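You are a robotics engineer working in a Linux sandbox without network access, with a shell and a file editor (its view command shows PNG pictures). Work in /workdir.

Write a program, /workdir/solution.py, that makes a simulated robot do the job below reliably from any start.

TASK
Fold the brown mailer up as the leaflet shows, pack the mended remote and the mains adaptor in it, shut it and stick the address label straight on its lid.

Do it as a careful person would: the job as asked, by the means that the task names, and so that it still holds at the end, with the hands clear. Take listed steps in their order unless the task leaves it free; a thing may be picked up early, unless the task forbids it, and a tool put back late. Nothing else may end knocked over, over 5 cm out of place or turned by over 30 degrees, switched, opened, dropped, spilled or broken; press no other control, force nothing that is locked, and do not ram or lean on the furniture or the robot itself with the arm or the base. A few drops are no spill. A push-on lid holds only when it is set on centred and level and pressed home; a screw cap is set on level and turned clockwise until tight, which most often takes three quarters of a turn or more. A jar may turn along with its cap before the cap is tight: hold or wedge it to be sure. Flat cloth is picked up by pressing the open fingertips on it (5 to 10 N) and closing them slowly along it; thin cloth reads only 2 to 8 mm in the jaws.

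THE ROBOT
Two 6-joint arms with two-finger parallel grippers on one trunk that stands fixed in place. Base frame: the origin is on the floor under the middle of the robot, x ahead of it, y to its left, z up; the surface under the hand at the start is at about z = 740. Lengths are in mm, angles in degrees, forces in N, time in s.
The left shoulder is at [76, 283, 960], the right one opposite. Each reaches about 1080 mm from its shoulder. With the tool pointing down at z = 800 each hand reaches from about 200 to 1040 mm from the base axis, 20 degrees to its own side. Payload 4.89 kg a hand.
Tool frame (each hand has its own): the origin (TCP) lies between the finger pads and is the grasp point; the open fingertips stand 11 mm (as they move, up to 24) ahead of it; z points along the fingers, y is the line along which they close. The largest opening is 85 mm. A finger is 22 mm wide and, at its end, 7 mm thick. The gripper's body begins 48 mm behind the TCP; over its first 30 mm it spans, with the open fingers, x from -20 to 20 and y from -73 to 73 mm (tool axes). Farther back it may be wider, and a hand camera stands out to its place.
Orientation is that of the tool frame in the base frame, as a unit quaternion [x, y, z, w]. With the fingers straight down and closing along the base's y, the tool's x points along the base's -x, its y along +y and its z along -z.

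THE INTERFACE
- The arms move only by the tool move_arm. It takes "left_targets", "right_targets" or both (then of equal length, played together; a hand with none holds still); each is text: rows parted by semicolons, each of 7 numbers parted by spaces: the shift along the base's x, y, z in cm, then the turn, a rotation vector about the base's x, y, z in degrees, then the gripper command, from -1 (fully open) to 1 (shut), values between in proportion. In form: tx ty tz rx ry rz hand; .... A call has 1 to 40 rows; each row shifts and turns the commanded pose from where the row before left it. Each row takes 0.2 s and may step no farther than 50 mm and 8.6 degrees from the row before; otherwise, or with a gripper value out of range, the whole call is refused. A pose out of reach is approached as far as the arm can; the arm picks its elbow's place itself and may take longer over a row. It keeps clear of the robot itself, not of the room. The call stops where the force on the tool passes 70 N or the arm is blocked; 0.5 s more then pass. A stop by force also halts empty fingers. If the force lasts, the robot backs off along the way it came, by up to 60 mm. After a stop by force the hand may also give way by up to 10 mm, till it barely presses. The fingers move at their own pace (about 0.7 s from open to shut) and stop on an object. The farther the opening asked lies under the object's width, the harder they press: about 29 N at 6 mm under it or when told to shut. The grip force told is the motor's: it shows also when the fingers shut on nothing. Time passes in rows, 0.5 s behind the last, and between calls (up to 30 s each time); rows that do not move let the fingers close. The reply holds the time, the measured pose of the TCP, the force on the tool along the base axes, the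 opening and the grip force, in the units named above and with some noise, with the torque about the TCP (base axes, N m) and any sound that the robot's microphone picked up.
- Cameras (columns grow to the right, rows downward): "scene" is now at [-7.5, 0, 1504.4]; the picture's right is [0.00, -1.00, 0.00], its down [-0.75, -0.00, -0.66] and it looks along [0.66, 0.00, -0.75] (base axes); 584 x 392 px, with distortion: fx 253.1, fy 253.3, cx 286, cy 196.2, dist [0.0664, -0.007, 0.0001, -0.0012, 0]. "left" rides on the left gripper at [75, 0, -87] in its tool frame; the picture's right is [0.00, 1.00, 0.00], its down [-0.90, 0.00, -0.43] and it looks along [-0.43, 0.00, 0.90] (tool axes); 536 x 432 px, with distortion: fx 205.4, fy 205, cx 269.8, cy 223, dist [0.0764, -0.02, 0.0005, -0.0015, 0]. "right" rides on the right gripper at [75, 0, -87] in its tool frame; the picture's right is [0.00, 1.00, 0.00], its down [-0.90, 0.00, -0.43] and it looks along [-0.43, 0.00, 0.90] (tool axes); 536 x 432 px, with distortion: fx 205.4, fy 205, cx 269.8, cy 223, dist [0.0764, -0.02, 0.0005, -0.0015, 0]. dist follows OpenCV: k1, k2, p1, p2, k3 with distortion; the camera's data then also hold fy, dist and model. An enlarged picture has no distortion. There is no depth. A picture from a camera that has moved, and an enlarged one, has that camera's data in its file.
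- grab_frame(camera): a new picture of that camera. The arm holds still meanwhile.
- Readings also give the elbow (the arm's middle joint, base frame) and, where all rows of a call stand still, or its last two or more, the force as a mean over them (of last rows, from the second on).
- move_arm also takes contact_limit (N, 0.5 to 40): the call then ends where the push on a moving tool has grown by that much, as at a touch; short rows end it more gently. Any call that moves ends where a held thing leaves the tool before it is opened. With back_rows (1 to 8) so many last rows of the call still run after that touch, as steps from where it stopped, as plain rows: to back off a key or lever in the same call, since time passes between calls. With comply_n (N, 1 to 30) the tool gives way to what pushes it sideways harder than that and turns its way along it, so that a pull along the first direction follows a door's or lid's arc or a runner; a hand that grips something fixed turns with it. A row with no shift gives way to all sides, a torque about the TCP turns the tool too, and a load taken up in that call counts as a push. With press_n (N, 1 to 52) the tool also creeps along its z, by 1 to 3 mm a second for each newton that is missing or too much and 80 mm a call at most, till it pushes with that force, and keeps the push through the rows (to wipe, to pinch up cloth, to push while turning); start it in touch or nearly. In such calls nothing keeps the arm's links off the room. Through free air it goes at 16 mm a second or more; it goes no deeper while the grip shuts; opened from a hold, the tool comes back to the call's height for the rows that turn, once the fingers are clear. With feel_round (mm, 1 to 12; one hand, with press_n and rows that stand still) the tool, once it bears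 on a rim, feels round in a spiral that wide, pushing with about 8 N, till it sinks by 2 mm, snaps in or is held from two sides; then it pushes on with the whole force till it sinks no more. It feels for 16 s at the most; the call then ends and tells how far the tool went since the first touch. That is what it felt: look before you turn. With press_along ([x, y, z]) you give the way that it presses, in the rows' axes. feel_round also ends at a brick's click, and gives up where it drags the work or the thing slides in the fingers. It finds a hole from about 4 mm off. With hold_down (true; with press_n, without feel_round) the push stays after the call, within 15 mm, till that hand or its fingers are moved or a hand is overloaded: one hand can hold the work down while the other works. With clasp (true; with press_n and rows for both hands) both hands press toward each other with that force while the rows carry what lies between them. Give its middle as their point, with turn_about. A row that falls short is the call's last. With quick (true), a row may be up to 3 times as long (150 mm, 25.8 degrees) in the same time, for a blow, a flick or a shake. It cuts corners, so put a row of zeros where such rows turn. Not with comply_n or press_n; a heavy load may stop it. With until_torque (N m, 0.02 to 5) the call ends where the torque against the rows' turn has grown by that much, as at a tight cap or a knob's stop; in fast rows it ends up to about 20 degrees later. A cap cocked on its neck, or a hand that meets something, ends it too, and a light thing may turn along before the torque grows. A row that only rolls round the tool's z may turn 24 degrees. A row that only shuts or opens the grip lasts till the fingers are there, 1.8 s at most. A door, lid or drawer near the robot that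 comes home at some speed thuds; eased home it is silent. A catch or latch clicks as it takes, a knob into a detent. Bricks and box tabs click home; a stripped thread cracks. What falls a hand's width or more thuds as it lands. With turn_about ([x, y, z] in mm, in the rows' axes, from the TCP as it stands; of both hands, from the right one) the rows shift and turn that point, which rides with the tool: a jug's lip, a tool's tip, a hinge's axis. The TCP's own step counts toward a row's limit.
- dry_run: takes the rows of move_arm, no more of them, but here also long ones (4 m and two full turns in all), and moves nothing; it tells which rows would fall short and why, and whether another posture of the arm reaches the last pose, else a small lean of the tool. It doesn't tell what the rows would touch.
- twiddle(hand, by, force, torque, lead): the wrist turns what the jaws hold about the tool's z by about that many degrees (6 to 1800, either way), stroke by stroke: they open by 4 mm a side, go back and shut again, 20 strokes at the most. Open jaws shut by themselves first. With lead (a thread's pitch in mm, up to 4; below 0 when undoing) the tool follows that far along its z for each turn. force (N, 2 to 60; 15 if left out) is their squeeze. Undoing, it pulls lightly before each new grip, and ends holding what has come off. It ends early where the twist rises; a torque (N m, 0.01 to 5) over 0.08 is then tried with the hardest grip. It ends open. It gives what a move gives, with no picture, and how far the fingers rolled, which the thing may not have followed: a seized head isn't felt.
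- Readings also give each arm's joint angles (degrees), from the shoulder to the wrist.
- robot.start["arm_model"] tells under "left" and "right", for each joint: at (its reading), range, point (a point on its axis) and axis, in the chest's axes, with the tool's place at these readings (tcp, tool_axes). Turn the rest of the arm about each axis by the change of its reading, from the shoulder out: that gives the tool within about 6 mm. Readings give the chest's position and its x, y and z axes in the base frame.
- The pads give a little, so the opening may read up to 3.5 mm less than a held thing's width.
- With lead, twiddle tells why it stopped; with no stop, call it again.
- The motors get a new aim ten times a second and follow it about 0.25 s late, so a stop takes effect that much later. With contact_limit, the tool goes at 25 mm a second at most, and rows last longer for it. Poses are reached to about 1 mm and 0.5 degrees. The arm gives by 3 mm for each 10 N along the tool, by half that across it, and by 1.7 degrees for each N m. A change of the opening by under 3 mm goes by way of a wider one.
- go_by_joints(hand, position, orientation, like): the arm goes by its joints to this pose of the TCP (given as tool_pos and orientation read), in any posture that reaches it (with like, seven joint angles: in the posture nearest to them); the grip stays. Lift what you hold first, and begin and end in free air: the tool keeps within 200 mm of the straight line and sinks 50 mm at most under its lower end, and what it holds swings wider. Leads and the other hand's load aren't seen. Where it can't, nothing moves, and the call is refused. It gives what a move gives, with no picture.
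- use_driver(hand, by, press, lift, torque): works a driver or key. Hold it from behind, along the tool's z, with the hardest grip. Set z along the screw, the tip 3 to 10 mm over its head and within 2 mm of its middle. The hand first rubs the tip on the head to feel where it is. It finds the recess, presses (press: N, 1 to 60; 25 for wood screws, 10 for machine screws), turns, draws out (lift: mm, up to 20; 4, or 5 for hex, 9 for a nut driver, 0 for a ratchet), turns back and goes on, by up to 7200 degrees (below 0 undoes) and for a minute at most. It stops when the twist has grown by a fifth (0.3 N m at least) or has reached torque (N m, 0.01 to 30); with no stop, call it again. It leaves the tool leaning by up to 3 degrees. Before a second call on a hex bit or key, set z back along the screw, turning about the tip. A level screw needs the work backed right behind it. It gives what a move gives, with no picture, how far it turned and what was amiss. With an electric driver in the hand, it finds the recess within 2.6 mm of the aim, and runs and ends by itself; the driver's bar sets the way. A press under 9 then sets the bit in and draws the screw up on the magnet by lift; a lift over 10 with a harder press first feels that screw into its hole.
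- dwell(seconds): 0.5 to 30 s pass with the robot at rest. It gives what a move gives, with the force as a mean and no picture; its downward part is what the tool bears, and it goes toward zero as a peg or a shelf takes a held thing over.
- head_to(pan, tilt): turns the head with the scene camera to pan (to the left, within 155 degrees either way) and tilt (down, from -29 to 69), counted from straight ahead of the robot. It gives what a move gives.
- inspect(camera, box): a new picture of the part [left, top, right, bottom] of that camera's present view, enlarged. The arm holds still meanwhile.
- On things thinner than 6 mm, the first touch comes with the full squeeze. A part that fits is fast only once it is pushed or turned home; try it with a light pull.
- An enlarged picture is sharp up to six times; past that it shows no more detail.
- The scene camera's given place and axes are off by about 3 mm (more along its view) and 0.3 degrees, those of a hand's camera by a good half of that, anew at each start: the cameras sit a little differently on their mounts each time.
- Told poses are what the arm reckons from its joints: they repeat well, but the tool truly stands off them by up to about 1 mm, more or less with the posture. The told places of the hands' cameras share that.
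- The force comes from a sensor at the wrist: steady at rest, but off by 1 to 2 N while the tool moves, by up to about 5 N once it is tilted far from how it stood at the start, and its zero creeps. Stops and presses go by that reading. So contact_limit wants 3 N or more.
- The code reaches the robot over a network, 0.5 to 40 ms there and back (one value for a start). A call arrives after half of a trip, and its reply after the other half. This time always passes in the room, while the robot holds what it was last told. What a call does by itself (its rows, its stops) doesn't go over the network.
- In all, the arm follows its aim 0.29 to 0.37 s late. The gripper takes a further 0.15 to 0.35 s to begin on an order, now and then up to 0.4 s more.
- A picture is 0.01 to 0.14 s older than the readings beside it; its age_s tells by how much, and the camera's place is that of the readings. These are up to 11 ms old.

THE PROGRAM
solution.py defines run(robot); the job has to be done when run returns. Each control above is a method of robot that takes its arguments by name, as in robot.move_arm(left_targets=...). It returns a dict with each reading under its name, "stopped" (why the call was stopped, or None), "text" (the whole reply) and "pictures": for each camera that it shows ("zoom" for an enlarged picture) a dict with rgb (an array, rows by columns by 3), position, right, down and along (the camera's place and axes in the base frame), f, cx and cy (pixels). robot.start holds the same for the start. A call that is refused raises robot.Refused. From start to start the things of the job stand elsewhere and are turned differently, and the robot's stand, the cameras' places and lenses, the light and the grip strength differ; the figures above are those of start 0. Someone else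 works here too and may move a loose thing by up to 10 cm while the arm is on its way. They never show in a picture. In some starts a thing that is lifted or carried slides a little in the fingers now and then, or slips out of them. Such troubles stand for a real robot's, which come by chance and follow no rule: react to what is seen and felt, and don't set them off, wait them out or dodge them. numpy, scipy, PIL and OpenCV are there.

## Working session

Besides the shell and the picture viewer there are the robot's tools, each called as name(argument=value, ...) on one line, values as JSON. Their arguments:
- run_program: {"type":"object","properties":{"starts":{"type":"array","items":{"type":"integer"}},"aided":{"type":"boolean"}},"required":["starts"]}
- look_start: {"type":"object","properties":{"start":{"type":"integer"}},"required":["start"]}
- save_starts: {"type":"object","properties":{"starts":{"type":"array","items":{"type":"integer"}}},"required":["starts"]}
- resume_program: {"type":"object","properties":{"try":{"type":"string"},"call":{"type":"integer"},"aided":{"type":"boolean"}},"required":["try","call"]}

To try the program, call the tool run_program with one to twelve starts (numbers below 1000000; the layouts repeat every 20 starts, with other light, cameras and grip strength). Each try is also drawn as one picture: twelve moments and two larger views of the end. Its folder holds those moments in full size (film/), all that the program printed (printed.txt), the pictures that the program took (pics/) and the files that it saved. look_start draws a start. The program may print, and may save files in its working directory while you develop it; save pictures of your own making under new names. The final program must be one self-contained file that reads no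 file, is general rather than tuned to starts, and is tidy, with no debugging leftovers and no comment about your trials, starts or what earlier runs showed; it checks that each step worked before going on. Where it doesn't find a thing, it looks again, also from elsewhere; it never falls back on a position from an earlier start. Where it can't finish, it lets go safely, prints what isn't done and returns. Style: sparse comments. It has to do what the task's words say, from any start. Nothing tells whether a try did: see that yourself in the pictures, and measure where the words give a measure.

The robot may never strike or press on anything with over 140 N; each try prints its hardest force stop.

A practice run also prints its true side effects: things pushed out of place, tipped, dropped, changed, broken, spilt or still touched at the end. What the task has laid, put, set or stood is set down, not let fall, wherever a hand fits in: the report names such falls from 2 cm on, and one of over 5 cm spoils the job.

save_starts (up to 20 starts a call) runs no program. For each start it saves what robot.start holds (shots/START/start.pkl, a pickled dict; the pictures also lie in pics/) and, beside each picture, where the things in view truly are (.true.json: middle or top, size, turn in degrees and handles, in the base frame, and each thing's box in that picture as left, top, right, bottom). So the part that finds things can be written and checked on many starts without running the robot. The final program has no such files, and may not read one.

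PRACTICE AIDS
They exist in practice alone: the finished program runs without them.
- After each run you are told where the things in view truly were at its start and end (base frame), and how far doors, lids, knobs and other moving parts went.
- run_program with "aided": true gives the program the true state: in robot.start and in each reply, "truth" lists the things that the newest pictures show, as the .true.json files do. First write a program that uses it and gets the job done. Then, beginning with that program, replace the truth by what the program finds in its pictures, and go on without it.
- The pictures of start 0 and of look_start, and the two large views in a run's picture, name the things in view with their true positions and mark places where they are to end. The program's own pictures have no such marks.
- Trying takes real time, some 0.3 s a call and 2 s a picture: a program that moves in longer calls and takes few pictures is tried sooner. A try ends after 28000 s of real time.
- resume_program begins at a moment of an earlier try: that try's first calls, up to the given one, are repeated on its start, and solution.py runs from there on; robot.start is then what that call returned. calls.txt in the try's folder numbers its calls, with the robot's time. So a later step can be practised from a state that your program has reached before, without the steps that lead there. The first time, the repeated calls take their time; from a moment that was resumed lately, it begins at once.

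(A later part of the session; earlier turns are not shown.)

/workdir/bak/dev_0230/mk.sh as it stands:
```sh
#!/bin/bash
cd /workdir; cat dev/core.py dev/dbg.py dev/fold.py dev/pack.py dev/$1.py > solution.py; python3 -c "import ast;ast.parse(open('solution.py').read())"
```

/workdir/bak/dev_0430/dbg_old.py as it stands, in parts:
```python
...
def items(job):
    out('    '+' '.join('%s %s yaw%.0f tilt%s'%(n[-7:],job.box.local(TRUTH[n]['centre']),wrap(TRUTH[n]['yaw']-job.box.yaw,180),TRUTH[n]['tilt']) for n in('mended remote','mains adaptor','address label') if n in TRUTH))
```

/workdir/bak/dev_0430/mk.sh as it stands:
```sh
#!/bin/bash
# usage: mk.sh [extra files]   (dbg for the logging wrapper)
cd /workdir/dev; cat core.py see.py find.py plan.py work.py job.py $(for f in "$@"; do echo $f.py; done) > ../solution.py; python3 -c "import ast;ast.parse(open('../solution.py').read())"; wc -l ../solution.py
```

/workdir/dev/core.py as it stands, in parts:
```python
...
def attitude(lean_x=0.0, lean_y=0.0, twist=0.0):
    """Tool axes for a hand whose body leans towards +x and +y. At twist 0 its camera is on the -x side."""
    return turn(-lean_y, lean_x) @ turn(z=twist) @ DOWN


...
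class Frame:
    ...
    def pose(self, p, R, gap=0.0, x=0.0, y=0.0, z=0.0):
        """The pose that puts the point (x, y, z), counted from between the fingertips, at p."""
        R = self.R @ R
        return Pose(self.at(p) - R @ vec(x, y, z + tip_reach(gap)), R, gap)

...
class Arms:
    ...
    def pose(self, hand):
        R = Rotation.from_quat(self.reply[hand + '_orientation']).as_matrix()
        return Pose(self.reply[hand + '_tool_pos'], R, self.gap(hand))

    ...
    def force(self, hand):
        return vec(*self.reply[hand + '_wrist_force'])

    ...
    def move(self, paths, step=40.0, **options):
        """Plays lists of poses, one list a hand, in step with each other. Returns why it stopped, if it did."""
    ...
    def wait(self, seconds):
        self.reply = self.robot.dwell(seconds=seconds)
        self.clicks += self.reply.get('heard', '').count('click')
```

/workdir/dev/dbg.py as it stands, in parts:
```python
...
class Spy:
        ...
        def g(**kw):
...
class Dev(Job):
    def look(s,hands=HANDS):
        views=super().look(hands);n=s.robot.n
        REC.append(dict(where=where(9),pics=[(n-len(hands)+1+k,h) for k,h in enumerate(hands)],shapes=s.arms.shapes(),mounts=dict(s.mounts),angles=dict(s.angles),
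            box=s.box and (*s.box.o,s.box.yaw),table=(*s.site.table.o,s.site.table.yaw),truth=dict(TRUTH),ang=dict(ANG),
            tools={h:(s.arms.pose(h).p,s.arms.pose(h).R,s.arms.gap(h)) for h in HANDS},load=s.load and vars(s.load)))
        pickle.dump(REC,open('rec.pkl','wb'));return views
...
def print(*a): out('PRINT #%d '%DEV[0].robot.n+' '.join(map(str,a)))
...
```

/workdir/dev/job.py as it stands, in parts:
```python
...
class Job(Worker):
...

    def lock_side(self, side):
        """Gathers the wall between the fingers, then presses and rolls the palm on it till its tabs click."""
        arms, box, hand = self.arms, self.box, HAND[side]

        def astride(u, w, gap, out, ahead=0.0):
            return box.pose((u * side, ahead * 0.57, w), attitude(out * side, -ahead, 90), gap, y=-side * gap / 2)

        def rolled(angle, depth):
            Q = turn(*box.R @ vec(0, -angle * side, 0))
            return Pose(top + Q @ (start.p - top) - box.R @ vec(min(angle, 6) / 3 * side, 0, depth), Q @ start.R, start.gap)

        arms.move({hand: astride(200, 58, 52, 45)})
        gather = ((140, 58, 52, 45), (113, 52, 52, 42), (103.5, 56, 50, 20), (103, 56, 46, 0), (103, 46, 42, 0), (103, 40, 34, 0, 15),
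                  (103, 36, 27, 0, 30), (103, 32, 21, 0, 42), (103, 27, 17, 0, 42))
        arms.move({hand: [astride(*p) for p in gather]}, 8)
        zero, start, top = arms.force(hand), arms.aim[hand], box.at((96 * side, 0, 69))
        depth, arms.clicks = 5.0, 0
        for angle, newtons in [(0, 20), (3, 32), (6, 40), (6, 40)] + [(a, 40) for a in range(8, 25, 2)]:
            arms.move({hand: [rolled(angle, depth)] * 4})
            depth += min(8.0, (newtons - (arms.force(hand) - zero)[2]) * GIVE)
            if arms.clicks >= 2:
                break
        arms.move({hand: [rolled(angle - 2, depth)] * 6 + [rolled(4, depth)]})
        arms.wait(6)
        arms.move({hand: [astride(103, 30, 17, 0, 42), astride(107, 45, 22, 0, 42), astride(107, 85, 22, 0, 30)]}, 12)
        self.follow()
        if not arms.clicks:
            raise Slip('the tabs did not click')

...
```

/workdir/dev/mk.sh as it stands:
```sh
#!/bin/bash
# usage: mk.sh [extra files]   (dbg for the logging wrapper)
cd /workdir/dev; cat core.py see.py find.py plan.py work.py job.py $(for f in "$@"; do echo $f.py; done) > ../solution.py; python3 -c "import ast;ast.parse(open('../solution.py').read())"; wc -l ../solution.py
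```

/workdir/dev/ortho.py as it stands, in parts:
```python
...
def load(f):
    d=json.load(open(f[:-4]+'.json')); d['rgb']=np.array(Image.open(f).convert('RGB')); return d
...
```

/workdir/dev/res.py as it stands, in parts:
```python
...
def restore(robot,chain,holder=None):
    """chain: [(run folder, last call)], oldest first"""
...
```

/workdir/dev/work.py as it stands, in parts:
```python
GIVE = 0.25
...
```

```bash
cd /workdir/runs; f(){ grep "lock_side" 056_start$1/detail.txt | grep -v '^\*\*' | sed -E 's/fold_side\///; s/lock_side//; s/box\[[^]]*\][-+0-9.]*//; s/ t[0-9]+ //' | python3 -c "
import sys,re
for l in sys.stdin:
    l=l.rstrip()
    parts=re.findall(r'[lr]\[[^\]]*\] F\[[^\]]*\] g[0-9.]+',l)
    keep=[p for p in parts if not p.endswith('g0.0')]
    for p in parts: l=l.replace(p,'')
    print(l.split()[0],' '.join(keep),' '.join(l.split()[1:])[:70])
" | head -$2; }; for s in 6 2 7; do echo "=== $s"; f $s 30; done; grep -h "^grip" 056_start*/detail.txt | head -0; for s in 1 2 3 6 7 12 15 18; do echo -n "$s: "; grep -o "grip_force: [0-9.]*" 056_start$s/calls.txt | sort -k2 -n | tail -1; done; head -5 056_start1/calls.txt | cut -c1-200
```

```text
=== 6
#282 r[182.4 0.8 76.3] F[1 1 -4] g52.7 
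#283 r[92.4 23.1 31.6] F[-4 -3 12] g20.7 RWt=88 RiW=77 RoW=89
#284 r[92.5 23.1 31.5] F[-1 -6 23] g20.4 
#285 r[91.9 23.3 31.3] F[-7 -8 25] g21.1 RWt=84 RiW=81
#286 r[92.2 23.2 30.6] F[-7 -5 35] g22.8 RWt=82 RbE=93 RfE=93 RiW=84 RoW=91
#287 r[92.6 23.6 29.] F[-5 -7 42] g22.4 RWt=79 RiW=88
#288 r[97.4 22.2 21.6] F[4 -3 32] g18.7 RWt=69 RbE=92 RfE=92 RiW=106
#289 r[97.2 21.9 21.7] F[0 -2 4] g18.4 STOP row 4 (right hand): the held thing left the tool; the comma
#290 r[98.1 22.3 21.6] F[4 -5 52] g18.7 
#291 r[98.5 22. 22.] F[2 -3 5] g18.0 RiW=109 STOP row 3 (right hand): the held thing left the tool; the com
#292 r[100. 21.5 20.8] F[3 -3 49] g19.0 
#293 r[100.2 21.8 21.2] F[2 -3 47] g20.1 
#294 r[100.7 21.9 21.4] F[1 -1 46] g21.1 
#295 r[101.1 21.9 21.5] F[1 0 51] g22.1 
#296 r[102.5 21.8 20.4] F[-2 -10 68] g27.2 RWt=87 RbE=90 RfE=90 RiW=93 click, click
#297 r[98.8 21.9 19.4] F[2 -3 4] g15.3 RiW=92 STOP row 8 (right hand): the held thing left the tool; the comm
#298 r[97. 22.6 19.2] F[6 -4 44] g17.3 RWt=90
#299  RWt=92 RiW=89
#300 r[95.9 17.8 84.] F[1 0 0] g22.4 
#348 l[-180.8 0.5 76.8] F[0 1 -1] g52.7 
#349 l[-90.4 22.7 33.3] F[10 -6 13] g21.8 LWt=94 LiW=69 LoW=89
#350 l[-90.5 22.8 33.3] F[8 -5 26] g21.8 
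#351 l[-90.3 22.8 33.] F[7 -4 30] g22.1 LWt=90 LiW=74
#352 l[-90.2 23. 32.7] F[8 -3 36] g23.1 LWt=86 LbE=93 LfE=93 LiW=78 LoW=91
#353 l[-90.3 23. 32.7] F[3 -3 48] g23.1 
#354 l[-90.7 23.1 32.3] F[5 -3 50] g24.1 LiW=80
#355 l[-91.3 23.2 31.6] F[7 -2 51] g25.5 LWt=84
#356 l[-91.5 23.1 31.2] F[10 -2 51] g27.2 LiW=82
#357 l[-92. 23.1 30.9] F[14 -1 48] g28.6 LWt=82
#358 l[-92.7 23.2 30.7] F[15 -2 50] g29.9 LiW=84
=== 2
#291 r[181.5 1.6 74.8] F[0 -1 -1] g52.1 
#292 r[94. 24.8 26.2] F[-1 -1 0] g17.1 RWt=75 RiW=96 RoW=89 bW=83 STOP row 31 (right hand): the held thing le
#293 r[93.7 24. 27.2] F[-3 -2 -1] g17.1 
#294 r[94.1 23.5 23.6] F[-4 -4 5] g17.6 
#295 r[94.2 23.6 23.4] F[-5 -2 13] g18.5 RWt=73 RbE=91 RiW=99
#296 r[94.9 23.5 23.4] F[-1 -5 3] g18.5 RbE=90 RiW=100 STOP row 3 (right hand): the held thing left the tool; 
#297 r[95.6 23.6 23.4] F[-2 -4 24] g19.3 RWt=71 RbE=92 RfE=92 RiW=102
#298 r[95.6 23.6 23.1] F[-3 -3 35] g19.3 
#299 r[96.1 23.5 22.8] F[-6 -4 40] g19.9 
#300 r[96.7 23.4 22.8] F[-4 -2 34] g20.7 RiW=104
#301 r[97.2 23.1 22.6] F[-4 0 36] g21.3 RiW=105
#302 r[99.3 22.9 22.3] F[-5 -6 39] g20.7 RWt=69 RiW=109
#303 r[101. 22.2 21.6] F[-3 1 33] g22.1 RWt=75 RbE=90 RfE=90 RiW=105
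#304 r[101.4 22.3 21.3] F[-5 -5 41] g23.5 RWt=81 RiW=100 click, click
#305 r[97.9 21.8 20.1] F[-2 -3 4] g17.1 RWt=83 RiW=97 STOP row 8 (right hand): the held thing left the tool; t
#306 r[97. 22.8 20.1] F[-4 -2 41] g17.6 RWt=86 RiW=94
#307  RWt=91 RiW=89 bW=84
#308 r[96.2 17.4 84.5] F[-1 -2 0] g22.4 
#376 l[-181.7 0.2 76.6] F[-2 -1 2] g52.1 
#377 l[-91.4 19.8 36.7] F[2 -11 22] g21.3 LWt=95 LiW=66 LoW=90
#378 l[-91.3 20.8 34.6] F[2 -8 31] g22.1 
#379 l[-90.6 21.1 34.] F[2 -7 34] g22.4 LWt=92 LiW=70
#380 l[-90.9 20.9 33.5] F[3 -7 44] g24.1 LWt=90 LbE=93 LfE=93 LiW=72
#381 l[-90.5 21.4 31.8] F[1 -7 52] g24.1 
#382 l[-90.9 21.4 31.4] F[1 -5 55] g24.9 LWt=88 LiW=76
#383 l[-91.2 21.4 31.2] F[1 -6 59] g25.5 
#384 l[-91.7 21.4 31.] F[2 -4 57] g26.9 LWt=86 LiW=79
#385 l[-92.2 21.4 30.4] F[4 -4 60] g28.3 LiW=80
#386 l[-92.7 21.4 30.] F[5 -6 60] g30.0 LWt=83 LiW=82
#387 l[-101.1 21.4 21.7] F[-11 -8 49] g23.5 LWt=88 LbE=90 LfE=90 LiW=93 RWt=90 click, click
=== 7
#266 r[181.6 -0.1 75.9] F[0 0 1] g52.1 
#267 r[92.4 22.2 32.2] F[-6 -4 14] g20.5 RWt=87 RiW=78 RoW=89
#268 r[92.4 22.9 28.7] F[-4 -2 18] g20.0 RWt=82 RbE=90 RiW=84
#269 r[92.2 23.3 27.4] F[-7 1 23] g21.3 RWt=79 RbE=93 RfE=93 RiW=87
#270 r[92.8 23.3 26.5] F[-5 -1 34] g23.5 RiW=89
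#271 r[93.7 23.2 22.5] F[-4 1 36] g23.5 RWt=75 RiW=94
#272 r[93.8 22.9 21.7] F[-2 1 49] g24.0 
#273 r[94.4 22.8 21.6] F[-2 0 48] g24.3 
#274 r[94.6 22.3 21.2] F[-4 0 54] g25.1 RiW=96 RoW=91
#275 r[95.4 22.3 21.2] F[-7 1 47] g26.5 RWt=73
#276 r[96.6 21.7 21.3] F[-7 -2 52] g29.2 RiW=99
#277 r[97.4 21.4 21.3] F[-6 -2 63] g31.3 RWt=72
#278 r[102.1 21.6 21.6] F[-6 -2 58] g29.2 RWt=69 RbE=91 RfE=91 RiW=110
#279 r[103.6 21. 21.] F[-7 0 43] g30.8 RWt=80 RiW=101 click, click
#280 r[99. 22. 20.2] F[2 0 7] g18.4 RWt=87 RiW=92 STOP row 9 (right hand): the held thing left the tool; t
#281 r[96.2 22.8 18.7] F[5 1 58] g18.1 RWt=90 RiW=90
#282  RWt=92 RiW=87
#283 r[95.8 17. 83.5] F[-2 0 2] g21.9 bW=85
#334 l[-181.7 -1. 75.5] F[-2 0 1] g52.1 
#335 l[-91.9 20.6 33.8] F[9 -6 18] g21.3 LWt=93 LiW=70 LoW=89
#336 l[-91.5 21.5 30.8] F[8 -3 24] g22.4 
#337 l[-91.5 21.6 30.4] F[8 -3 30] g22.7 LWt=91 LiW=72
#338 l[-91.3 21.7 29.7] F[9 -2 41] g24.8 LWt=88 LfE=90 LiW=76
#339 l[-91.4 21.5 29.1] F[10 -1 54] g25.1 
#340 l[-91.8 21.6 28.5] F[11 -2 54] g26.5 LWt=86 LbE=93 LfE=93 LiW=79 LoW=91
#341 l[-92.6 21.4 28.] F[12 0 54] g28.1 
#342 l[-93.2 21.3 27.6] F[13 0 57] g30.5 LWt=84 LiW=81
#343 l[-100.8 20.8 22.3] F[4 -3 48] g23.5 LWt=69 LbE=90 LfE=90 LiW=110
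#344 l[-100.7 20.2 21.4] F[5 0 53] g23.5 
#345 l[-102.4 20.1 19.9] F[5 -5 61] g25.9 LWt=86 LiW=95 click, click
1: 2: 3: 6: 7: 12: 15: 18: 1 2.3 s move_arm
2 4.5 s move_arm
3 5.6 s dwell
4 5.6 s grab_frame
5 5.8 s grab_frame
```

```bash
cd /workdir/runs; f(){ grep -E "shut_lid|raise_lid" 056_start$1/detail.txt | grep -v '^\*\*' | sed -E 's/shut_lid\///; s/ t[0-9]+ / /' | cut -c1-170| head -$2; }; for s in 2 7 6 1; do echo "=== $s"; f $s 34 | tail -24; done
```

```text
=== 2
#461 raise_lid/fix l[-107. -9.4 65.3] F[-1 -3 12] g0.0 box[-1.4 -0.4]+0.3 
raise_lid/fix #462 [-1.4 -0.4]+0.3>[-1.4 -0.4]+0.2 0.92/116
#463 raise_lid/settle l[-106.4 -9.1 65.3] F[-1 -2 13] g0.0 r[88.7 116.3 116.7] F[0 1 0] g40.3 box[-1.4 -0.4]+0.2 
#464 raise_lid/pinch/grip l[-106.4 -9. 65.3] F[-1 -2 12] g0.0 r[88.3 115.4 115.1] F[-1 1 1] g2.8 box[-1.4 -0.4]+0.2 
#465 raise_lid l[-106.4 -8.8 65.4] F[0 0 12] g0.0 r[89.2 41.7 133.6] F[1 -1 0] g2.8 box[-0.1 0.1]+0.2 Lid=3 
#466 raise_lid/let_go/grip l[-106.3 -8.7 65.4] F[1 0 11] g0.0 r[89.2 41.1 134.2] F[0 -2 0] g30.0 box[-0.1 0.1]+0.2 Lid=-7 
#467 raise_lid/let_go l[-106.3 -8.7 65.4] F[1 0 11] g0.0 r[89.7 -1.9 177.2] F[0 -2 0] g30.0 box[-0.1 0.1]+0.2 
#468 travel/rise l[-106.3 -8.8 65.4] F[1 0 12] g0.0 r[89.1 -2.7 246.5] F[0 -2 0] g30.0 box[-0.1 0.1]+0.2 
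#469 travel l[-106.3 -8.8 65.4] F[0 1 11] g0.0 r[24.3 62.4 246.1] F[1 1 0] g85.0 box[-0.1 0.1]+0.2 
#470 settle l[-106.3 -8.8 65.4] F[-1 1 12] g0.0 r[24.4 62.8 166.7] F[0 1 1] g85.0 box[-0.1 0.1]+0.2 
#471 settle l[-106.3 -8.8 65.4] F[-1 1 12] g0.0 r[25.1 62.1 167.8] F[0 1 0] g85.0 box[-0.1 0.1]+0.2 
#472 shut_lid l[-106.2 -8.9 65.4] F[-1 0 12] g0.0 r[25. 8.7 174.] F[1 2 0] g85.0 box[-0.1 0.1]+0.2 Lid=14 
#473 shut_lid l[-106.3 -9.1 65.3] F[-1 -1 11] g0.0 r[25.2 -32.6 151.] F[1 2 1] g85.0 box[-0.1 0.1]+0.2 Lid=38 T=43 
#474 shut_lid l[-106.3 -9.1 65.3] F[-1 0 11] g0.0 r[24.9 -57.1 124.9] F[1 1 2] g85.0 box[-0.1 0.1]+0.2 Lid=57 
#475 shut_lid l[-106.3 -9.2 65.3] F[-1 0 12] g0.0 r[24.7 -40.2 124.4] F[1 0 1] g50.1 box[-0.1 0.1]+0.2 Lid=54 T=57 STOP row 6 (right hand): the held thing left the tool; 
#476 shut_lid l[-106.2 -9.2 65.3] F[-1 0 11] g0.0 r[24.7 -40.4 124.1] F[1 0 2] g50.1 box[-0.1 0.1]+0.2 
#477 shut_lid l[-106.3 -9.2 65.3] F[-1 -1 11] g0.0 r[25.3 -28.5 116.4] F[0 -1 3] g50.1 box[-0.1 0.1]+0.2 T=79 
#478 shut_lid l[-106.1 -9. 65.4] F[1 0 13] g0.0 r[25.8 -20.5 110.1] F[1 -3 2] g49.3 box[-0.3 2.3]+1.2 Lid=60 T=86 STOP row 6 (right hand): the held thing left the tool; t
#479 shut_lid l[-106.2 -8.9 65.4] F[1 0 13] g0.0 r[25.9 -18.2 109.9] F[3 -4 3] g49.6 box[-0.3 2.3]+1.2 T=90 
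#480 shut_lid l[-106.5 -8.9 65.4] F[1 0 12] g0.0 r[25.6 -22.1 98.9] F[3 -3 3] g49.3 box[-0.8 3.6]+1.2 Lid=67 
#481 shut_lid l[-106.5 -8.8 65.4] F[1 1 11] g0.0 r[25.1 -25.3 96.5] F[2 -6 24] g52.9 box[-0.8 3.6]+1.2 
#482 shut_lid l[-106.8 -8.7 65.2] F[0 0 12] g0.0 r[25. -26.8 89.8] F[2 -2 2] g48.4 box[-0.9 5.9]+2.2 Lid=78 T=61 STOP row 6 (right hand): the held thing left the tool; th
#483 shut_lid l[-106.9 -8.8 65.2] F[-1 1 12] g0.0 r[25.6 -26.9 91.9] F[1 1 1] g47.9 box[-0.9 5.9]+2.2 T=53 
#484 shut_lid l[-106.9 -8.8 65.2] F[-1 1 12] g0.0 r[25.1 -28.8 87.2] F[1 1 2] g47.9 box[-0.9 5.9]+2.2 Lid=85 
=== 7
#419 raise_lid/hold/push l[-106.4 -10.1 66.1] F[-2 0 13] g0.0 box[-0.6 0.4]+0.3 
#420 raise_lid/fix l[-106.4 -10. 66.1] F[-2 0 13] g0.0 box[-0.5 0.4]+0.3 
raise_lid/fix #421 [-0.5 0.4]+0.3>[-0. 0.2]+0.1 0.91/116
#422 raise_lid/settle l[-105.9 -9.8 66.1] F[-2 0 13] g0.0 r[89.9 116. 117.5] F[0 1 -1] g40.5 box[-0. 0.2]+0.1 
#423 raise_lid/pinch/grip l[-105.9 -9.8 66.1] F[-2 0 13] g0.0 r[89.8 115.3 115.9] F[0 0 -1] g3.2 box[-0. 0.2]+0.1 
#424 raise_lid l[-106.4 -9.7 65.7] F[-1 -1 12] g0.0 r[90.3 40.6 134.7] F[-2 2 3] g3.2 box[0.9 -0.]-0.9 Lid=-1 
#425 raise_lid/let_go/grip l[-106.3 -9.6 65.7] F[-2 -1 13] g0.0 r[89.3 40. 135.4] F[-2 0 3] g30.0 box[0.9 -0.]-0.9 Lid=-12 
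#426 raise_lid/let_go l[-106.3 -9.6 65.7] F[-1 0 12] g0.0 r[90.1 -2. 177.5] F[-2 0 3] g30.0 box[0.9 -0.]-0.9 
#427 travel/rise l[-106.3 -9.6 65.7] F[-1 0 12] g0.0 r[90.1 -2.6 246.8] F[-3 1 2] g30.0 box[0.9 -0.]-0.9 
#428 travel l[-106.3 -9.6 65.7] F[-1 -1 11] g0.0 r[25.4 61.2 246.5] F[0 1 0] g85.0 box[0.9 -0.]-0.9 
#429 settle l[-106.2 -9.6 65.6] F[-2 -1 13] g0.0 r[25.4 61.5 167.3] F[1 1 0] g85.0 box[0.9 -0.]-0.9 
#430 shut_lid l[-106.3 -9.6 65.7] F[-1 1 10] g0.0 r[25. 7.9 173.5] F[0 1 -1] g85.0 box[0.9 -0.]-0.9 Lid=14 
#431 shut_lid l[-106.3 -9.7 65.6] F[-1 0 12] g0.0 r[24.9 -33.4 150.6] F[0 1 1] g85.0 box[0.7 -1.]-0.9 Lid=39 T=43 
#432 shut_lid l[-106.3 -9.7 65.6] F[-1 0 13] g0.0 r[25.1 -57.3 123.3] F[0 0 2] g85.0 box[0.7 -1.]-0.9 Lid=58 
#433 shut_lid l[-106.3 -9.6 65.6] F[-1 0 12] g0.0 r[24.6 -39.9 132.8] F[1 -4 9] g72.4 box[0.7 -1.]-0.9 Lid=50 T=56 
#434 shut_lid l[-106. -9.1 65.6] F[-1 2 12] g0.0 r[25.5 -29. 130.2] F[4 -6 13] g82.9 box[1.4 1.9]+0.1 T=64 
#435 shut_lid l[-106.1 -9.1 65.5] F[0 3 10] g0.0 r[25.4 -17.7 130.8] F[4 -10 27] g85.0 box[1.4 1.9]+0.1 Lid=44 T=77 
#436 shut_lid l[-106. -9.1 65.4] F[-1 4 13] g0.0 r[25.5 -24.8 119.8] F[5 -12 26] g85.0 box[1.4 1.9]+0.1 LWt=91 Lid=51 
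#437 shut_lid l[-106.4 -8.7 65.5] F[-1 4 13] g0.0 r[25.4 -31.3 105.9] F[4 -15 24] g85.0 box[1.4 1.9]+0.1 Lid=60 
#438 shut_lid l[-106.8 -7.2 65.4] F[-2 6 12] g0.0 r[25.3 -29.6 105.5] F[1 -15 12] g85.0 box[-1. 25.2]+2.1 LWt=90 LiW=90 Lid=71 T=27 
#439 shut_lid l[-107.1 -8.7 65.9] F[-3 3 13] g0.0 r[27.7 -30.3 85.2] F[5 -5 2] g50.0 box[-11.3 46.3]+11.1 Lid=93 T=-20 
#440 shut_lid l[-107.1 -8.7 65.9] F[-3 2 13] g0.0 r[27.6 -30.8 74.] F[5 -1 3] g49.7 box[-11.3 46.3]+11.1 Lid=98 T=-25 
#441 shut_lid l[-107. -8.7 65.9] F[-3 3 12] g0.0 r[27.7 -30.2 73.2] F[7 -4 14] g52.1 box[-11.3 46.3]+11.1 T=-24 
#442 shut_lid l[-107. -8.7 65.9] F[-3 3 12] g0.0 r[27.8 -29.3 72.] F[7 -6 19] g54.8 box[-11.3 46.3]+11.1 
=== 6
#449 raise_lid/fix l[-107.3 -9.9 65.3] F[-1 0 12] g0.0 box[-1.5 -1.8]-0.1 
raise_lid/fix #450 [-1.5 -1.8]-0.1>[-1.6 -1.3]-0.1 0.97/116
#451 raise_lid/settle l[-107.5 -9.4 65.3] F[-1 0 12] g0.0 r[88.4 116.6 117.3] F[0 1 0] g39.4 box[-1.6 -1.3]-0.1 
#452 raise_lid/settle l[-107.5 -9.4 65.3] F[-1 0 12] g0.0 r[89.1 116.3 116.9] F[-1 1 -1] g40.1 box[-1.6 -1.3]-0.1 
#453 raise_lid/pinch/grip l[-107.3 -9.3 65.3] F[0 0 12] g0.0 r[89. 116. 115.3] F[-2 0 0] g2.7 box[-1.6 -1.3]-0.1 
#454 raise_lid l[-107. -8.9 65.3] F[0 -1 11] g0.0 r[90.2 41.2 134.5] F[3 0 -1] g3.1 box[-0.3 -0.8]-0.1 Lid=-1 
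#455 raise_lid/let_go/grip l[-107. -9. 65.2] F[-1 0 11] g0.0 r[90.3 40.3 134.] F[1 -1 -1] g29.9 box[-0.3 -0.8]-0.1 Lid=-11 
#456 raise_lid/let_go l[-107. -9. 65.2] F[-1 0 12] g0.0 r[90. -2.1 176.4] F[1 -1 -1] g29.9 box[-0.3 -0.8]-0.1 
#457 travel/rise l[-107. -9. 65.2] F[-1 0 11] g0.0 r[90. -2.1 246.9] F[2 -1 -1] g29.9 box[-0.3 -0.8]-0.1 
#458 travel l[-106.9 -8.9 65.2] F[-1 0 12] g0.0 r[25.3 60.3 245.7] F[-1 1 0] g84.7 box[-0.3 -0.8]-0.1 
#459 settle l[-106.9 -8.9 65.2] F[-1 0 12] g0.0 r[25.3 60.5 166.5] F[-1 1 -1] g84.7 box[-0.3 -0.8]-0.1 
#460 settle l[-106.9 -8.9 65.2] F[-1 1 11] g0.0 r[25.6 62.4 167.3] F[-1 0 -1] g84.7 box[-0.3 -0.8]-0.1 
#461 shut_lid l[-106.8 -8.9 65.2] F[-1 1 11] g0.0 r[24.8 8.8 174.2] F[1 1 0] g85.0 box[-0.3 -0.8]-0.1 Lid=14 
#462 shut_lid l[-106.7 -8.9 65.2] F[-1 0 12] g0.0 r[25.4 -32.1 151.3] F[0 1 0] g85.0 box[-0.3 -0.8]-0.1 Lid=38 T=48 
#463 shut_lid l[-107. -8.9 65.2] F[-1 -1 13] g0.0 r[24.8 -56.4 124.6] F[0 0 1] g85.0 box[-0.3 -0.8]-0.1 Lid=58 
#464 shut_lid l[-107. -9. 65.2] F[-1 0 11] g0.0 r[24.8 -39.5 124.] F[-1 -1 1] g50.3 box[-0.3 -0.8]-0.1 Lid=54 T=59 
#465 shut_lid l[-107. -9. 65.2] F[-1 0 11] g0.0 r[25. -28.1 116.8] F[1 -2 2] g50.0 box[-0.3 -0.8]-0.1 T=81 
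#466 shut_lid l[-107. -8.8 65.2] F[-1 0 13] g0.0 r[25.1 -17.4 109.7] F[1 -3 3] g49.6 box[-0.3 -0.8]-0.1 T=105 
#467 shut_lid l[-106.6 -8.7 65.2] F[-1 1 11] g0.0 r[25.4 -20.8 99.3] F[3 -1 2] g50.0 box[-0.1 2.4]+0.9 Lid=61 T=102 
#468 shut_lid l[-106.6 -8.6 65.3] F[-1 1 12] g0.0 r[25.7 -24.7 87.3] F[4 -1 3] g50.0 box[-0.1 2.4]+0.9 Lid=69 
#469 shut_lid l[-106.7 -8.6 65.3] F[0 1 10] g0.0 r[24.8 -24.9 90.7] F[0 0 0] g47.6 box[-0.1 2.4]+0.9 Lid=71 T=97 STOP row 6 (right hand): the held thing left the tool; th
#470 shut_lid l[-106.6 -8.7 65.2] F[-1 0 11] g0.0 r[24.9 -26. 93.6] F[-1 3 3] g48.3 box[-0.1 2.4]+0.9 
#471 shut_lid l[-106.6 -8.7 65.2] F[-1 1 11] g0.0 r[25.4 -29.1 87.3] F[0 0 2] g47.6 box[-0.1 2.4]+0.9 Lid=81 T=94 
#472 shut_lid l[-106.6 -8.7 65.2] F[-1 1 11] g0.0 r[25.3 -30. 75.1] F[0 0 2] g47.6 box[-0.1 2.4]+0.9 Lid=91 T=88 
=== 1
#505 raise_lid/fix l[-107.5 -10.4 65.2] F[1 -2 12] g0.0 box[0.9 0.3]-0.2 
raise_lid/fix #506 [0.9 0.3]-0.2>[0.8 -0.]-0.3 0.89/114
#507 raise_lid/settle l[-107.5 -10.5 65.2] F[1 -2 12] g0.0 r[89.4 115.4 116.9] F[0 0 1] g40.0 box[0.8 -0.]-0.3 
#508 raise_lid/pinch/grip l[-107.8 -10.5 65.2] F[0 -2 12] g0.0 r[90.3 115.5 115.1] F[2 1 2] g3.2 box[-0.2 0.]-0.3 
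#509 raise_lid l[-107.6 -10.1 65.1] F[0 -1 13] g0.0 r[89.5 41. 134.] F[0 4 0] g2.8 box[-0. 2.]-0.3 Lid=0 
#510 raise_lid/let_go/grip l[-107.4 -10.1 65.1] F[1 0 13] g0.0 r[89.3 40. 135.] F[-1 3 1] g30.0 box[-0. 2.]-0.3 Lid=-10 
#511 raise_lid/let_go l[-107.4 -10.1 65.1] F[1 0 12] g0.0 r[89.5 -3. 177.] F[-1 3 0] g30.0 box[-0. 2.]-0.3 bW=87 
#512 travel/rise l[-107.4 -10.1 65.1] F[0 -1 13] g0.0 r[89.7 -2.3 246.5] F[-1 3 1] g30.0 box[-0. 2.]-0.3 
#513 travel l[-107.5 -10.1 65.1] F[1 0 10] g0.0 r[25.3 60.6 247.8] F[0 0 0] g85.0 box[-0. 2.]-0.3 
#514 settle l[-107.5 -10.1 65.1] F[1 0 13] g0.0 r[25.3 60.4 167.9] F[0 1 0] g85.0 box[1. 2.]-0.3 
#515 settle l[-107.5 -10.1 65.] F[0 -1 13] g0.0 r[25.2 62.2 168.5] F[0 0 0] g85.0 box[1. 2.]-0.3 
#516 shut_lid l[-107.6 -10.1 65.] F[1 -1 13] g0.0 r[25.2 8.6 174.5] F[0 2 0] g85.0 box[1. 2.]-0.3 Lid=12 
#517 shut_lid l[-107.6 -10.1 65.] F[1 0 12] g0.0 r[25.4 -32.4 152.3] F[-1 2 0] g85.0 box[1. 2.]-0.3 Lid=37 
#518 shut_lid l[-107.6 -10.1 65.1] F[1 0 12] g0.0 r[24.9 -56.8 124.8] F[-1 2 1] g85.0 box[1. 2.]-0.3 Lid=57 
#519 shut_lid l[-107.6 -10.1 65.] F[1 0 13] g0.0 r[24.1 -39.9 124.6] F[-1 0 2] g50.0 box[1. 2.]-0.3 Lid=53 T=57 
#520 shut_lid l[-107.6 -10.1 65.] F[0 0 14] g0.0 r[24.5 -28.4 117.5] F[0 0 2] g50.8 box[1. 2.]-0.3 T=75 
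#521 shut_lid l[-107.8 -10.2 65.] F[0 -1 13] g0.0 r[24.3 -17.3 110.] F[0 0 3] g48.4 box[0.1 4.]+0.7 T=101 
#522 shut_lid l[-107.8 -10.1 65.] F[1 -1 12] g0.0 r[24.2 -22. 99.8] F[0 0 3] g48.4 box[0.1 4.]+0.7 Lid=61 
#523 shut_lid l[-107.8 -10.1 65.] F[0 0 13] g0.0 r[24.7 -26.1 87.] F[-1 1 3] g48.4 box[0.1 4.]+0.7 Lid=69 
#524 shut_lid l[-107.8 -10.1 65.] F[0 -2 16] g0.0 r[24.4 -26.6 91.3] F[0 2 1] g52.0 box[0.1 4.]+0.7 T=98 STOP row 6 (right hand): the held thing left the tool; the comma 
#525 shut_lid l[-107.8 -10.1 65.] F[0 0 13] g0.0 r[24.7 -26.6 93.9] F[-1 3 2] g49.2 box[0.1 4.]+0.7 
#526 shut_lid l[-107.5 -10.2 65.] F[0 0 11] g0.0 r[25. -28.3 87.6] F[0 0 3] g48.8 box[0.1 4.]+0.7 Lid=80 T=96 
#527 shut_lid l[-107.4 -10.2 65.] F[-1 -1 13] g0.0 r[24.8 -29.8 75.1] F[0 0 3] g48.8 box[0.1 4.]+0.7 Lid=91 T=88 
#528 shut_lid l[-107.7 -10.1 65.] F[0 0 13] g0.0 r[25. -28.8 71.9] F[0 2 7] g49.2 box[0.1 4.]+0.7 Lid=93 T=87 
```

```bash
cd /workdir/runs; for s in 6 1; do echo "=== $s"; awk '/shut_lid/{n++} n>14' 056_start$s/detail.txt | grep -E "Lid=| T=|bW=|fW=|^\*\*" | sed -E 's/shut_lid\///; s/ t[0-9]+ / /; s/l\[[^]]*\] F\[[^]]*\] g[0-9.]+//' | cut -c1-190| tail -22; done; python3 - <<'E'
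import pickle
for s in (1,6):
    R=pickle.load(open(f'/workdir/runs/056_start{s}/rec.pkl','rb'))
    for r in R[-8:]: print(s,r['where'],r['pics'],{k:round(v,1) for k,v in r['ang'].items() if k in('Lid','T','bW','fW','Rw','Lw')})
E
```

```text
=== 6
#463 shut_lid  r[24.8 -56.4 124.6] F[0 0 1] g85.0 box[-0.3 -0.8]-0.1 Lid=58 
#464 shut_lid  r[24.8 -39.5 124.] F[-1 -1 1] g50.3 box[-0.3 -0.8]-0.1 Lid=54 T=59 
#465 shut_lid  r[25. -28.1 116.8] F[1 -2 2] g50.0 box[-0.3 -0.8]-0.1 T=81 
#466 shut_lid  r[25.1 -17.4 109.7] F[1 -3 3] g49.6 box[-0.3 -0.8]-0.1 T=105 
#467 shut_lid  r[25.4 -20.8 99.3] F[3 -1 2] g50.0 box[-0.1 2.4]+0.9 Lid=61 T=102 
#468 shut_lid  r[25.7 -24.7 87.3] F[4 -1 3] g50.0 box[-0.1 2.4]+0.9 Lid=69 
#469 shut_lid  r[24.8 -24.9 90.7] F[0 0 0] g47.6 box[-0.1 2.4]+0.9 Lid=71 T=97 STOP row 6 (right hand): the held thing left the tool; the comma 
#471 shut_lid  r[25.4 -29.1 87.3] F[0 0 2] g47.6 box[-0.1 2.4]+0.9 Lid=81 T=94 
#472 shut_lid  r[25.3 -30. 75.1] F[0 0 2] g47.6 box[-0.1 2.4]+0.9 Lid=91 T=88 
#473 shut_lid  r[25.2 -29.6 71.2] F[0 1 6] g47.9 box[-0.1 2.4]+0.9 Lid=94 T=85 
#474 shut_lid  r[25.4 -28.2 68.7] F[0 4 8] g49.3 box[-0.4 1.5]+0.9 Lid=92 T=88 
** overview #482 [-0.4 1.5]+0.9>[-0.7 -3.8]-0.0 0.74/521 SUBST?
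** overview #482 [157. 76.5]-16.6>[153.2 79.6]-16.8 0.38/443
** == shut the lid #486 Lid=91 T=88
** r[0.1 27.3 11.]-89/0 a[-0.1 -17.5 14.]+90/0 l[319.8 265.9 75.]+15/0
#502 stick_label/travel  r[55.9 0. 189.5] F[2 -2 -2] g0.3 box[-1.1 -1.2]+0.1 bW=91 lab[19.4 20.4 164.]+7/49 z[867.0, 940.0] 
#507 stick_label r[56. -25.9 80.9] F[1 -2 -2] g9.9 box[0.2 -0.5]-0.2 Lid=89 T=90 lab[18.3 5.6 75.]+2/0 z[807.0, 823.0] 
** == stick the label on #511 bW=91
** r[-0.4 27.3 11.]-89/0 a[-1.1 -18. 14.]+90/0 l[18.5 5.2 68.]+2/0
#524 press_label/touch r[-11.3 1.4 66.3] F[1 -1 1] g0.0 box[1.2 -3.2]-1.2 Lid=91 T=88 lab[19.8 1.6 66.]+1/2 z[804.0, 808.0] STOP row 8 (right hand): the force on the tool changed by as muc 
** == press the label down #545 
** r[-0.4 27.3 11.]-89/0 a[-1.1 -18. 14.]+90/0 l[18.5 5.2 66.]+2/2
=== 1
#519 shut_lid  r[24.1 -39.9 124.6] F[-1 0 2] g50.0 box[1. 2.]-0.3 Lid=53 T=57 
#520 shut_lid  r[24.5 -28.4 117.5] F[0 0 2] g50.8 box[1. 2.]-0.3 T=75 
#521 shut_lid  r[24.3 -17.3 110.] F[0 0 3] g48.4 box[0.1 4.]+0.7 T=101 
#522 shut_lid  r[24.2 -22. 99.8] F[0 0 3] g48.4 box[0.1 4.]+0.7 Lid=61 
#523 shut_lid  r[24.7 -26.1 87.] F[-1 1 3] g48.4 box[0.1 4.]+0.7 Lid=69 
#524 shut_lid  r[24.4 -26.6 91.3] F[0 2 1] g52.0 box[0.1 4.]+0.7 T=98 STOP row 6 (right hand): the held thing left the tool; the comma 
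#526 shut_lid  r[25. -28.3 87.6] F[0 0 3] g48.8 box[0.1 4.]+0.7 Lid=80 T=96 
#527 shut_lid  r[24.8 -29.8 75.1] F[0 0 3] g48.8 box[0.1 4.]+0.7 Lid=91 T=88 
#528 shut_lid  r[25. -28.8 71.9] F[0 2 7] g49.2 box[0.1 4.]+0.7 Lid=93 T=87 
#529 shut_lid  r[25. -27.2 69.7] F[0 5 10] g50.4 box[0.1 4.]+0.7 Lid=91 RWt=91 T=88 
** == shut the lid #537 Lid=91 T=88
** r[2.3 25.9 11.]-89/0 a[-1.7 -18.9 14.]+91/0 l[235.6 329.7 75.]+23/0
#553 stick_label/travel  r[56.4 -0.2 188.9] F[-1 4 1] g0.4 box[0. -0.2]-1.1 bW=91 lab[22.4 20.5 164.]+5/48 z[867.0, 940.0] 
** stick_label/fix #555 [0. -0.2]-1.1>[1.3 0.3]-0.7 0.78/248
** JUMP #560 stick_label/let_go/see brown mailer [521.0, 169.0, 741.0]->[506.0, 164.0, 741.0] yaw -85.0->-92.0
** JUMP #560 stick_label/let_go/see mended remote [546.0, 170.0, 751.0]->[532.0, 162.0, 751.0] yaw -174.0->179.0
** JUMP #560 stick_label/let_go/see mains adaptor [501.0, 170.0, 754.0]->[487.0, 167.0, 754.0] yaw 6.0->-1.0
** == stick the label on #562 
** r[1.1 26.1 11.]-89/0 a[-2.3 -19.1 14.]+91/0 l[19. -0.3 67.]+1/2
** press_label/overview #596 [5.9 -14.2]-7.7>[-0.4 -2.7]-1.5 0.84/541
** == press the label down #596 
** r[1.1 26.1 11.]-89/0 a[-2.3 -19.1 14.]+91/0 l[19. -0.3 66.]+1/2
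1 pack/overview [(492, 'left'), (493, 'right')] {'fW': 85.1, 'bW': 85.1, 'Lid': -63.5, 'T': 52.6}
1 shut_lid/raise_lid/fix [(496, 'left'), (497, 'right')] {'fW': 85.1, 'bW': 85.1, 'Lid': -63.5, 'T': 52.6}
1 shut_lid/raise_lid/fix [(506, 'right')] {'fW': 85.1, 'bW': 85.1, 'Lid': -63.5, 'T': 52.6}
1 shut_lid/overview [(536, 'left'), (537, 'right')] {'fW': 85.1, 'bW': 86.9, 'Lid': 91.1, 'T': 88.4}
1 stick_label/peel_label [(540, 'right')] {'fW': 85.1, 'bW': 86.9, 'Lid': 91.1, 'T': 88.4}
1 stick_label/fix [(555, 'left')] {'fW': 85.1, 'bW': 91.2, 'Lid': 91.1, 'T': 88.4}
1 stick_label [(562, 'left')] {'fW': 85.1, 'bW': 91.2, 'Lid': 90.9, 'T': 88.6}
1 press_label/overview [(595, 'left'), (596, 'right')] {'fW': 85.1, 'bW': 91.1, 'Lid': 91.2, 'T': 88.3}
6 shut_lid/raise_lid/fix [(440, 'left'), (441, 'right')] {'fW': 85.4, 'bW': 85.2, 'Lid': -65.4, 'T': 52.2}
6 shut_lid/raise_lid/fix [(450, 'right')] {'fW': 85.4, 'bW': 85.2, 'Lid': -65.4, 'T': 52.2}
6 shut_lid/overview [(481, 'left'), (482, 'right')] {'fW': 85.2, 'bW': 85.2, 'Lid': 91.1, 'T': 88.4}
6 shut_lid/overview [(485, 'left'), (486, 'right')] {'fW': 85.2, 'bW': 85.2, 'Lid': 91.1, 'T': 88.4}
6 stick_label/peel_label [(489, 'right')] {'fW': 85.2, 'bW': 85.2, 'Lid': 91.1, 'T': 88.4}
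6 stick_label/fix [(504, 'left')] {'fW': 85.2, 'bW': 91.2, 'Lid': 91.1, 'T': 88.4}
6 stick_label [(511, 'left')] {'fW': 85.1, 'bW': 91.2, 'Lid': 89.2, 'T': 90.1}
6 press_label/overview [(544, 'left'), (545, 'right')] {'fW': 85.1, 'bW': 91.1, 'Lid': 91.2, 'T': 88.3}
```

```bash
cd /workdir
grep -n "^#26[3-7] " runs/056_start7/detail.txt | cut -c1-200; sed -n 264,267p runs/056_start7/calls.txt
cat > dev/x.py <<'E'

def test(robot):
    job=self=restore(robot,[('056_start7',266)],'left');arms=job.arms;box=job.box;side=1;hand='right'
    def astride(u, w, gap, out, ahead=0.0):
        return box.pose((u * side, ahead * 0.57, w), attitude(out * side, -ahead, 90), gap, y=-side * gap / 2)
    zero=arms.force(hand)
    gather = ((140, 58, 52, 45), (113, 52, 52, 42), (103.5, 56, 50, 20), (103, 56, 46, 0), (103, 46, 42, 0))
    arms.move({hand: [astride(*p) for p in gather]}, 8)
    for p in ((103, 36, 38, 0, 21),(103, 27, 34, 0, 42),(103, 27, 27, 0, 42),(103, 29, 21, 0, 42),(103, 31, 17, 0, 42),(103, 32, 13.5, 0, 42),(103, 32, 10, 0, 42)):
        arms.move({hand: [astride(*p)]*2}, 4)
    w=27
    for newtons in (10,15,20,25,30,35,40,45,45,45,45,45):
        arms.move({hand: [astride(103,w,10,0,42)]*4}, 4)
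        w-=min(5,(newtons-(arms.force(hand)-zero)[2])*GIVE)
    arms.wait(3)
    arms.move({hand: [astride(103, 30, 17, 0, 42), astride(107, 45, 22, 0, 42), astride(107, 85, 22, 0, 30)]}, 12)
    arms.wait(3);job.look()
E
cd dev; ./mk.sh dbg res x
```

```text
268:#263 t532 fold_side/raise_side l[-31.2 0.5 6.7] F[-4 -2 27] g0.0 r[251.7 0.7 5.5] F[-1 1 0] g0.0 box[-0.3 0.8]+0.2 
269:#264 t539 fold_side/raise_side l[-32.4 0.8 6.7] F[-6 -1 26] g0.0 r[71.3 0.2 76.1] F[-1 -1 6] g0.0 box[-1.3 1.]+0.2 RWt=45 RiW=46 RoW=89 
270:#265 t542 fold_side/raise_side l[-32.4 0.8 6.6] F[-6 -2 27] g0.0 r[215.1 0.8 86.] F[-1 0 0] g0.0 box[-1.3 1.]+0.2 RWt=19 RiW=21 RoW=44 
271:#266 t545 fold_side/lock_side l[-31.1 0.5 6.7] F[-5 -2 26] g0.0 r[181.6 -0.1 75.9] F[0 0 1] g52.1 box[-0.1 0.7]+0.2 
272:#267 t552 fold_side/lock_side l[-31. 1. 6.7] F[-4 0 25] g0.0 r[92.4 22.2 32.2] F[-6 -4 14] g20.5 box[0.1 1.7]+0.2 RWt=87 RiW=78 RoW=89 
264 539.2 s move_arm
265 541.8 s move_arm
266 545.2 s move_arm
267 552.0 s move_arm
1556 ../solution.py
```

resume_program(try="056_start7", call=266, aided=true)

```text
start 7: the program ran to its end; ended at 589 s after 26 calls; force stops 0; side effects: px mailer is still touched; picture: runs/057_start7/film.png
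truly, at the start (base frame, mm): brown mailer middle [525.0, 72.0, 741.0], turned -73.0 degrees; mended remote middle [320.0, 217.0, 748.0], turned -74.0 degrees; brown mailer inside top [529.0, 73.0, 743.0], turned -73.0 degrees; mains adaptor middle [587.0, 349.0, 751.0], turned -79.0 degrees; address label middle [752.0, -268.0, 815.0], turned -44.0 degrees; brown mailer right inner wall middle [584.0, -124.0, 741.0], turned to 0.0 degrees (shut 90.0, open 0.0); brown mailer right wall top middle [574.0, -91.0, 741.0], turned to 0.0 degrees (shut 90.0, open 0.0); brown mailer right outer wall middle [563.0, -56.0, 741.0], turned to -0.0 degrees (shut 90.0, open 0.0); brown mailer right front ear middle [474.0, -73.0, 741.0], turned to -0.0 degrees (shut 90.0, open 0.0); brown mailer right back ear middle [647.0, -21.0, 741.0], turned to 0.0 degrees (shut 90.0, open 0.0); brown mailer left lid wing middle [667.0, 233.0, 741.0], turned to 0.0 degrees (shut 90.0, open 0.0); brown mailer left back ear middle [576.0, 216.0, 741.0], turned to 0.0 degrees (shut 90.0, open 0.0); brown mailer front wall middle [438.0, 45.0, 741.0], turned to 0.0 degrees (shut 90.0, open 0.0); brown mailer back wall middle [613.0, 98.0, 741.0], turned to -0.0 degrees (shut 90.0, open 0.0); brown mailer right lid wing middle [732.0, 15.0, 741.0], turned to 0.0 degrees (shut 90.0, open 0.0); label feeder middle [778.0, -241.0, 777.0], turned -44.0 degrees
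truly, at the end (base frame, mm): brown mailer middle [512.0, 87.0, 741.0], turned -76.0 degrees; mended remote middle [572.0, 463.0, 748.0], turned 119.0 degrees; brown mailer inside top [516.0, 88.0, 743.0], turned -76.0 degrees; mains adaptor middle [658.0, 378.0, 751.0], turned -75.0 degrees; address label middle [752.0, -268.0, 815.0], turned -44.0 degrees; brown mailer right wall top middle [535.0, -8.0, 808.0], turned to 69.9 degrees (shut 90.0, open 0.0); brown mailer right inner wall middle [534.0, -3.0, 777.0], turned to 106.0 degrees (shut 90.0, open 0.0); brown mailer right outer wall middle [536.0, -11.0, 774.0], turned to 89.6 degrees (shut 90.0, open 0.0); brown mailer front wall middle [451.0, 72.0, 774.0], turned to 84.3 degrees (shut 90.0, open 0.0); brown mailer back wall middle [572.0, 102.0, 774.0], turned to 84.3 degrees (shut 90.0, open 0.0); brown mailer right back ear middle [570.0, 1.0, 775.0], turned to 89.5 degrees (shut 90.0, open 0.0); brown mailer right front ear middle [500.0, -17.0, 775.0], turned to 89.5 degrees (shut 90.0, open 0.0); brown mailer left outer wall middle [480.0, 217.0, 742.0], turned to 0.0 degrees (shut 90.0, open 0.0); brown mailer left front ear middle [419.0, 191.0, 772.0], turned to -7.5 degrees (shut 90.0, open 0.0); brown mailer right lid wing middle [642.0, 27.0, 848.0], turned to 89.7 degrees (shut 90.0, open 0.0); brown mailer left back ear middle [557.0, 221.0, 771.0], turned to -32.4 degrees (shut 90.0, open 0.0)
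truly, parts that move: brown mailer right inner wall turns from 90 (shut) to 0 (open) degrees: 0 at the start, 0 to 106 on the way, 106 at the end; brown mailer right wall top turns from 90 (shut) to 0 (open) degrees: 0 at the start, 0 to 90.9 on the way, 69.9 at the end; brown mailer right outer wall turns from 90 (shut) to 0 (open) degrees: -0 at the start, -0 to 90.2 on the way, 89.6 at the end; brown mailer right front ear turns from 90 (shut) to 0 (open) degrees: -0 at the start, -20.5 to 150.8 on the way, 89.5 at the end; brown mailer right back ear turns from 90 (shut) to 0 (open) degrees: 0 at the start, -60.7 to 149.8 on the way, 89.5 at the end; brown mailer left lid wing turns from 90 (shut) to 0 (open) degrees: 0 at the start, 0 to 159.4 on the way, 94 at the end; brown mailer left back ear turns from 90 (shut) to 0 (open) degrees: 0 at the start, -60.7 to 0.2 on the way, -32.4 at the end; brown mailer front wall turns from 90 (shut) to 0 (open) degrees: 0 at the start, 0 to 143.8 on the way, 84.3 at the end
```

```bash
cd /workdir; cat > dev/d.sh <<'E'
#!/bin/bash
# usage: d.sh folder-glob [grep pattern] [max lines]: compact detail log without the idle holder
cd /workdir/runs; for d in $1; do echo "== $d"; grep -E "${2:-.}" $d/detail.txt | sed -E 's/ t[0-9]+ / /; s/[lr]\[[^]]*\] F\[[^]]*\] g0\.0 ([lr]\[)/\1/; s/\(right hand\)|\(left hand\)//' | cut -c1-${W:-170} | head -${3:-40}; done
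E
chmod +x dev/d.sh; dev/d.sh 057_start7
```

```text
== 057_start7
#267 test r[81.4 0.1 47.5] F[0 0 3] g42.4 box[-1. 0.2]+0.0 LLidw=94 LbE=-32 LfE=-8 Lid=-66 RLidw=90 RWt=77 RbE=90 RfE=90 RiW=46 RoW=90 T=52 bW=83 fW=84 
#268 test r[83.1 11.1 36.9] F[-2 -1 4] g38.1 box[-1. 0.2]+0.0 RWt=86 RiW=54 
#269 test r[85.6 23.4 30.4] F[-3 2 10] g35.1 box[-1. 0.2]+0.0 RWt=90 RiW=61 
#270 test r[89.1 23.5 29.6] F[-2 1 10] g25.9 box[-1. 0.2]+0.0 RiW=69 
#271 test r[90.9 23.9 29.6] F[-5 0 6] g22.4 box[-1. 0.2]+0.0 RiW=73 
#272 test r[92.7 23.9 30.4] F[-7 0 3] g20.0 box[-1. 0.2]+0.0 RWt=84 RiW=82 
#273 test r[94.4 23.9 31.] F[-7 0 2] g16.7 box[0. 0.]+0.0 RWt=77 RiW=93 
#274 test r[95.9 23.8 31.6] F[-7 1 1] g14.0 box[0. 0.]+0.0 RWt=72 RiW=103 
#275 test r[96. 23.8 31.6] F[-8 0 11] g13.5 box[0.2 1.]+0.0 
#276 test r[96.1 23.7 31.6] F[-8 -1 11] g13.5 box[0.2 1.]+0.0 
#277 test r[96.1 23.7 31.5] F[-8 -1 13] g13.5 box[0.2 1.]+0.0 
#278 test r[96.1 24. 30.5] F[-7 -1 15] g13.5 box[0.2 1.]+0.0 
#279 test r[96.1 24. 27.5] F[-8 1 15] g13.5 box[0.2 1.]+0.0 
#280 test r[96.2 24.3 24.5] F[-7 2 18] g13.5 box[0.2 1.]+0.0 
#281 test r[95.9 24.2 23.6] F[-7 1 26] g13.5 box[0.2 1.]+0.0 RiW=104 
#282 test r[96. 24. 23.1] F[-6 2 33] g13.5 box[0.2 1.]+0.0 
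#283 test r[96.2 23.3 22.] F[-6 -2 40] g13.5 box[0.2 1.]+0.0 
#284 test r[96.3 23.1 21.7] F[-7 2 38] g13.5 box[0.2 1.]+0.0 
#285 test r[96.2 22.9 21.4] F[-3 -1 50] g13.5 box[0.2 1.]+0.0 
#286 test r[96.1 22.6 21.1] F[-4 1 44] g13.5 box[0.2 1.]+0.0 
#287 test l[-30.7 0.1 6.6] F[-2 0 25] g0.0 box[0.2 1.]+0.0 
#288 test r[95.9 16.9 84.8] F[-2 1 1] g21.6 box[0.2 1.]+0.0 RWt=70 RiW=106 
#289 test l[-30.7 0. 6.6] F[-2 -1 26] g0.0 box[0.2 1.]+0.0 
#290 test l[-30.7 0. 6.6] F[-2 -1 26] g0.0 box[0.2 1.]+0.0 
```

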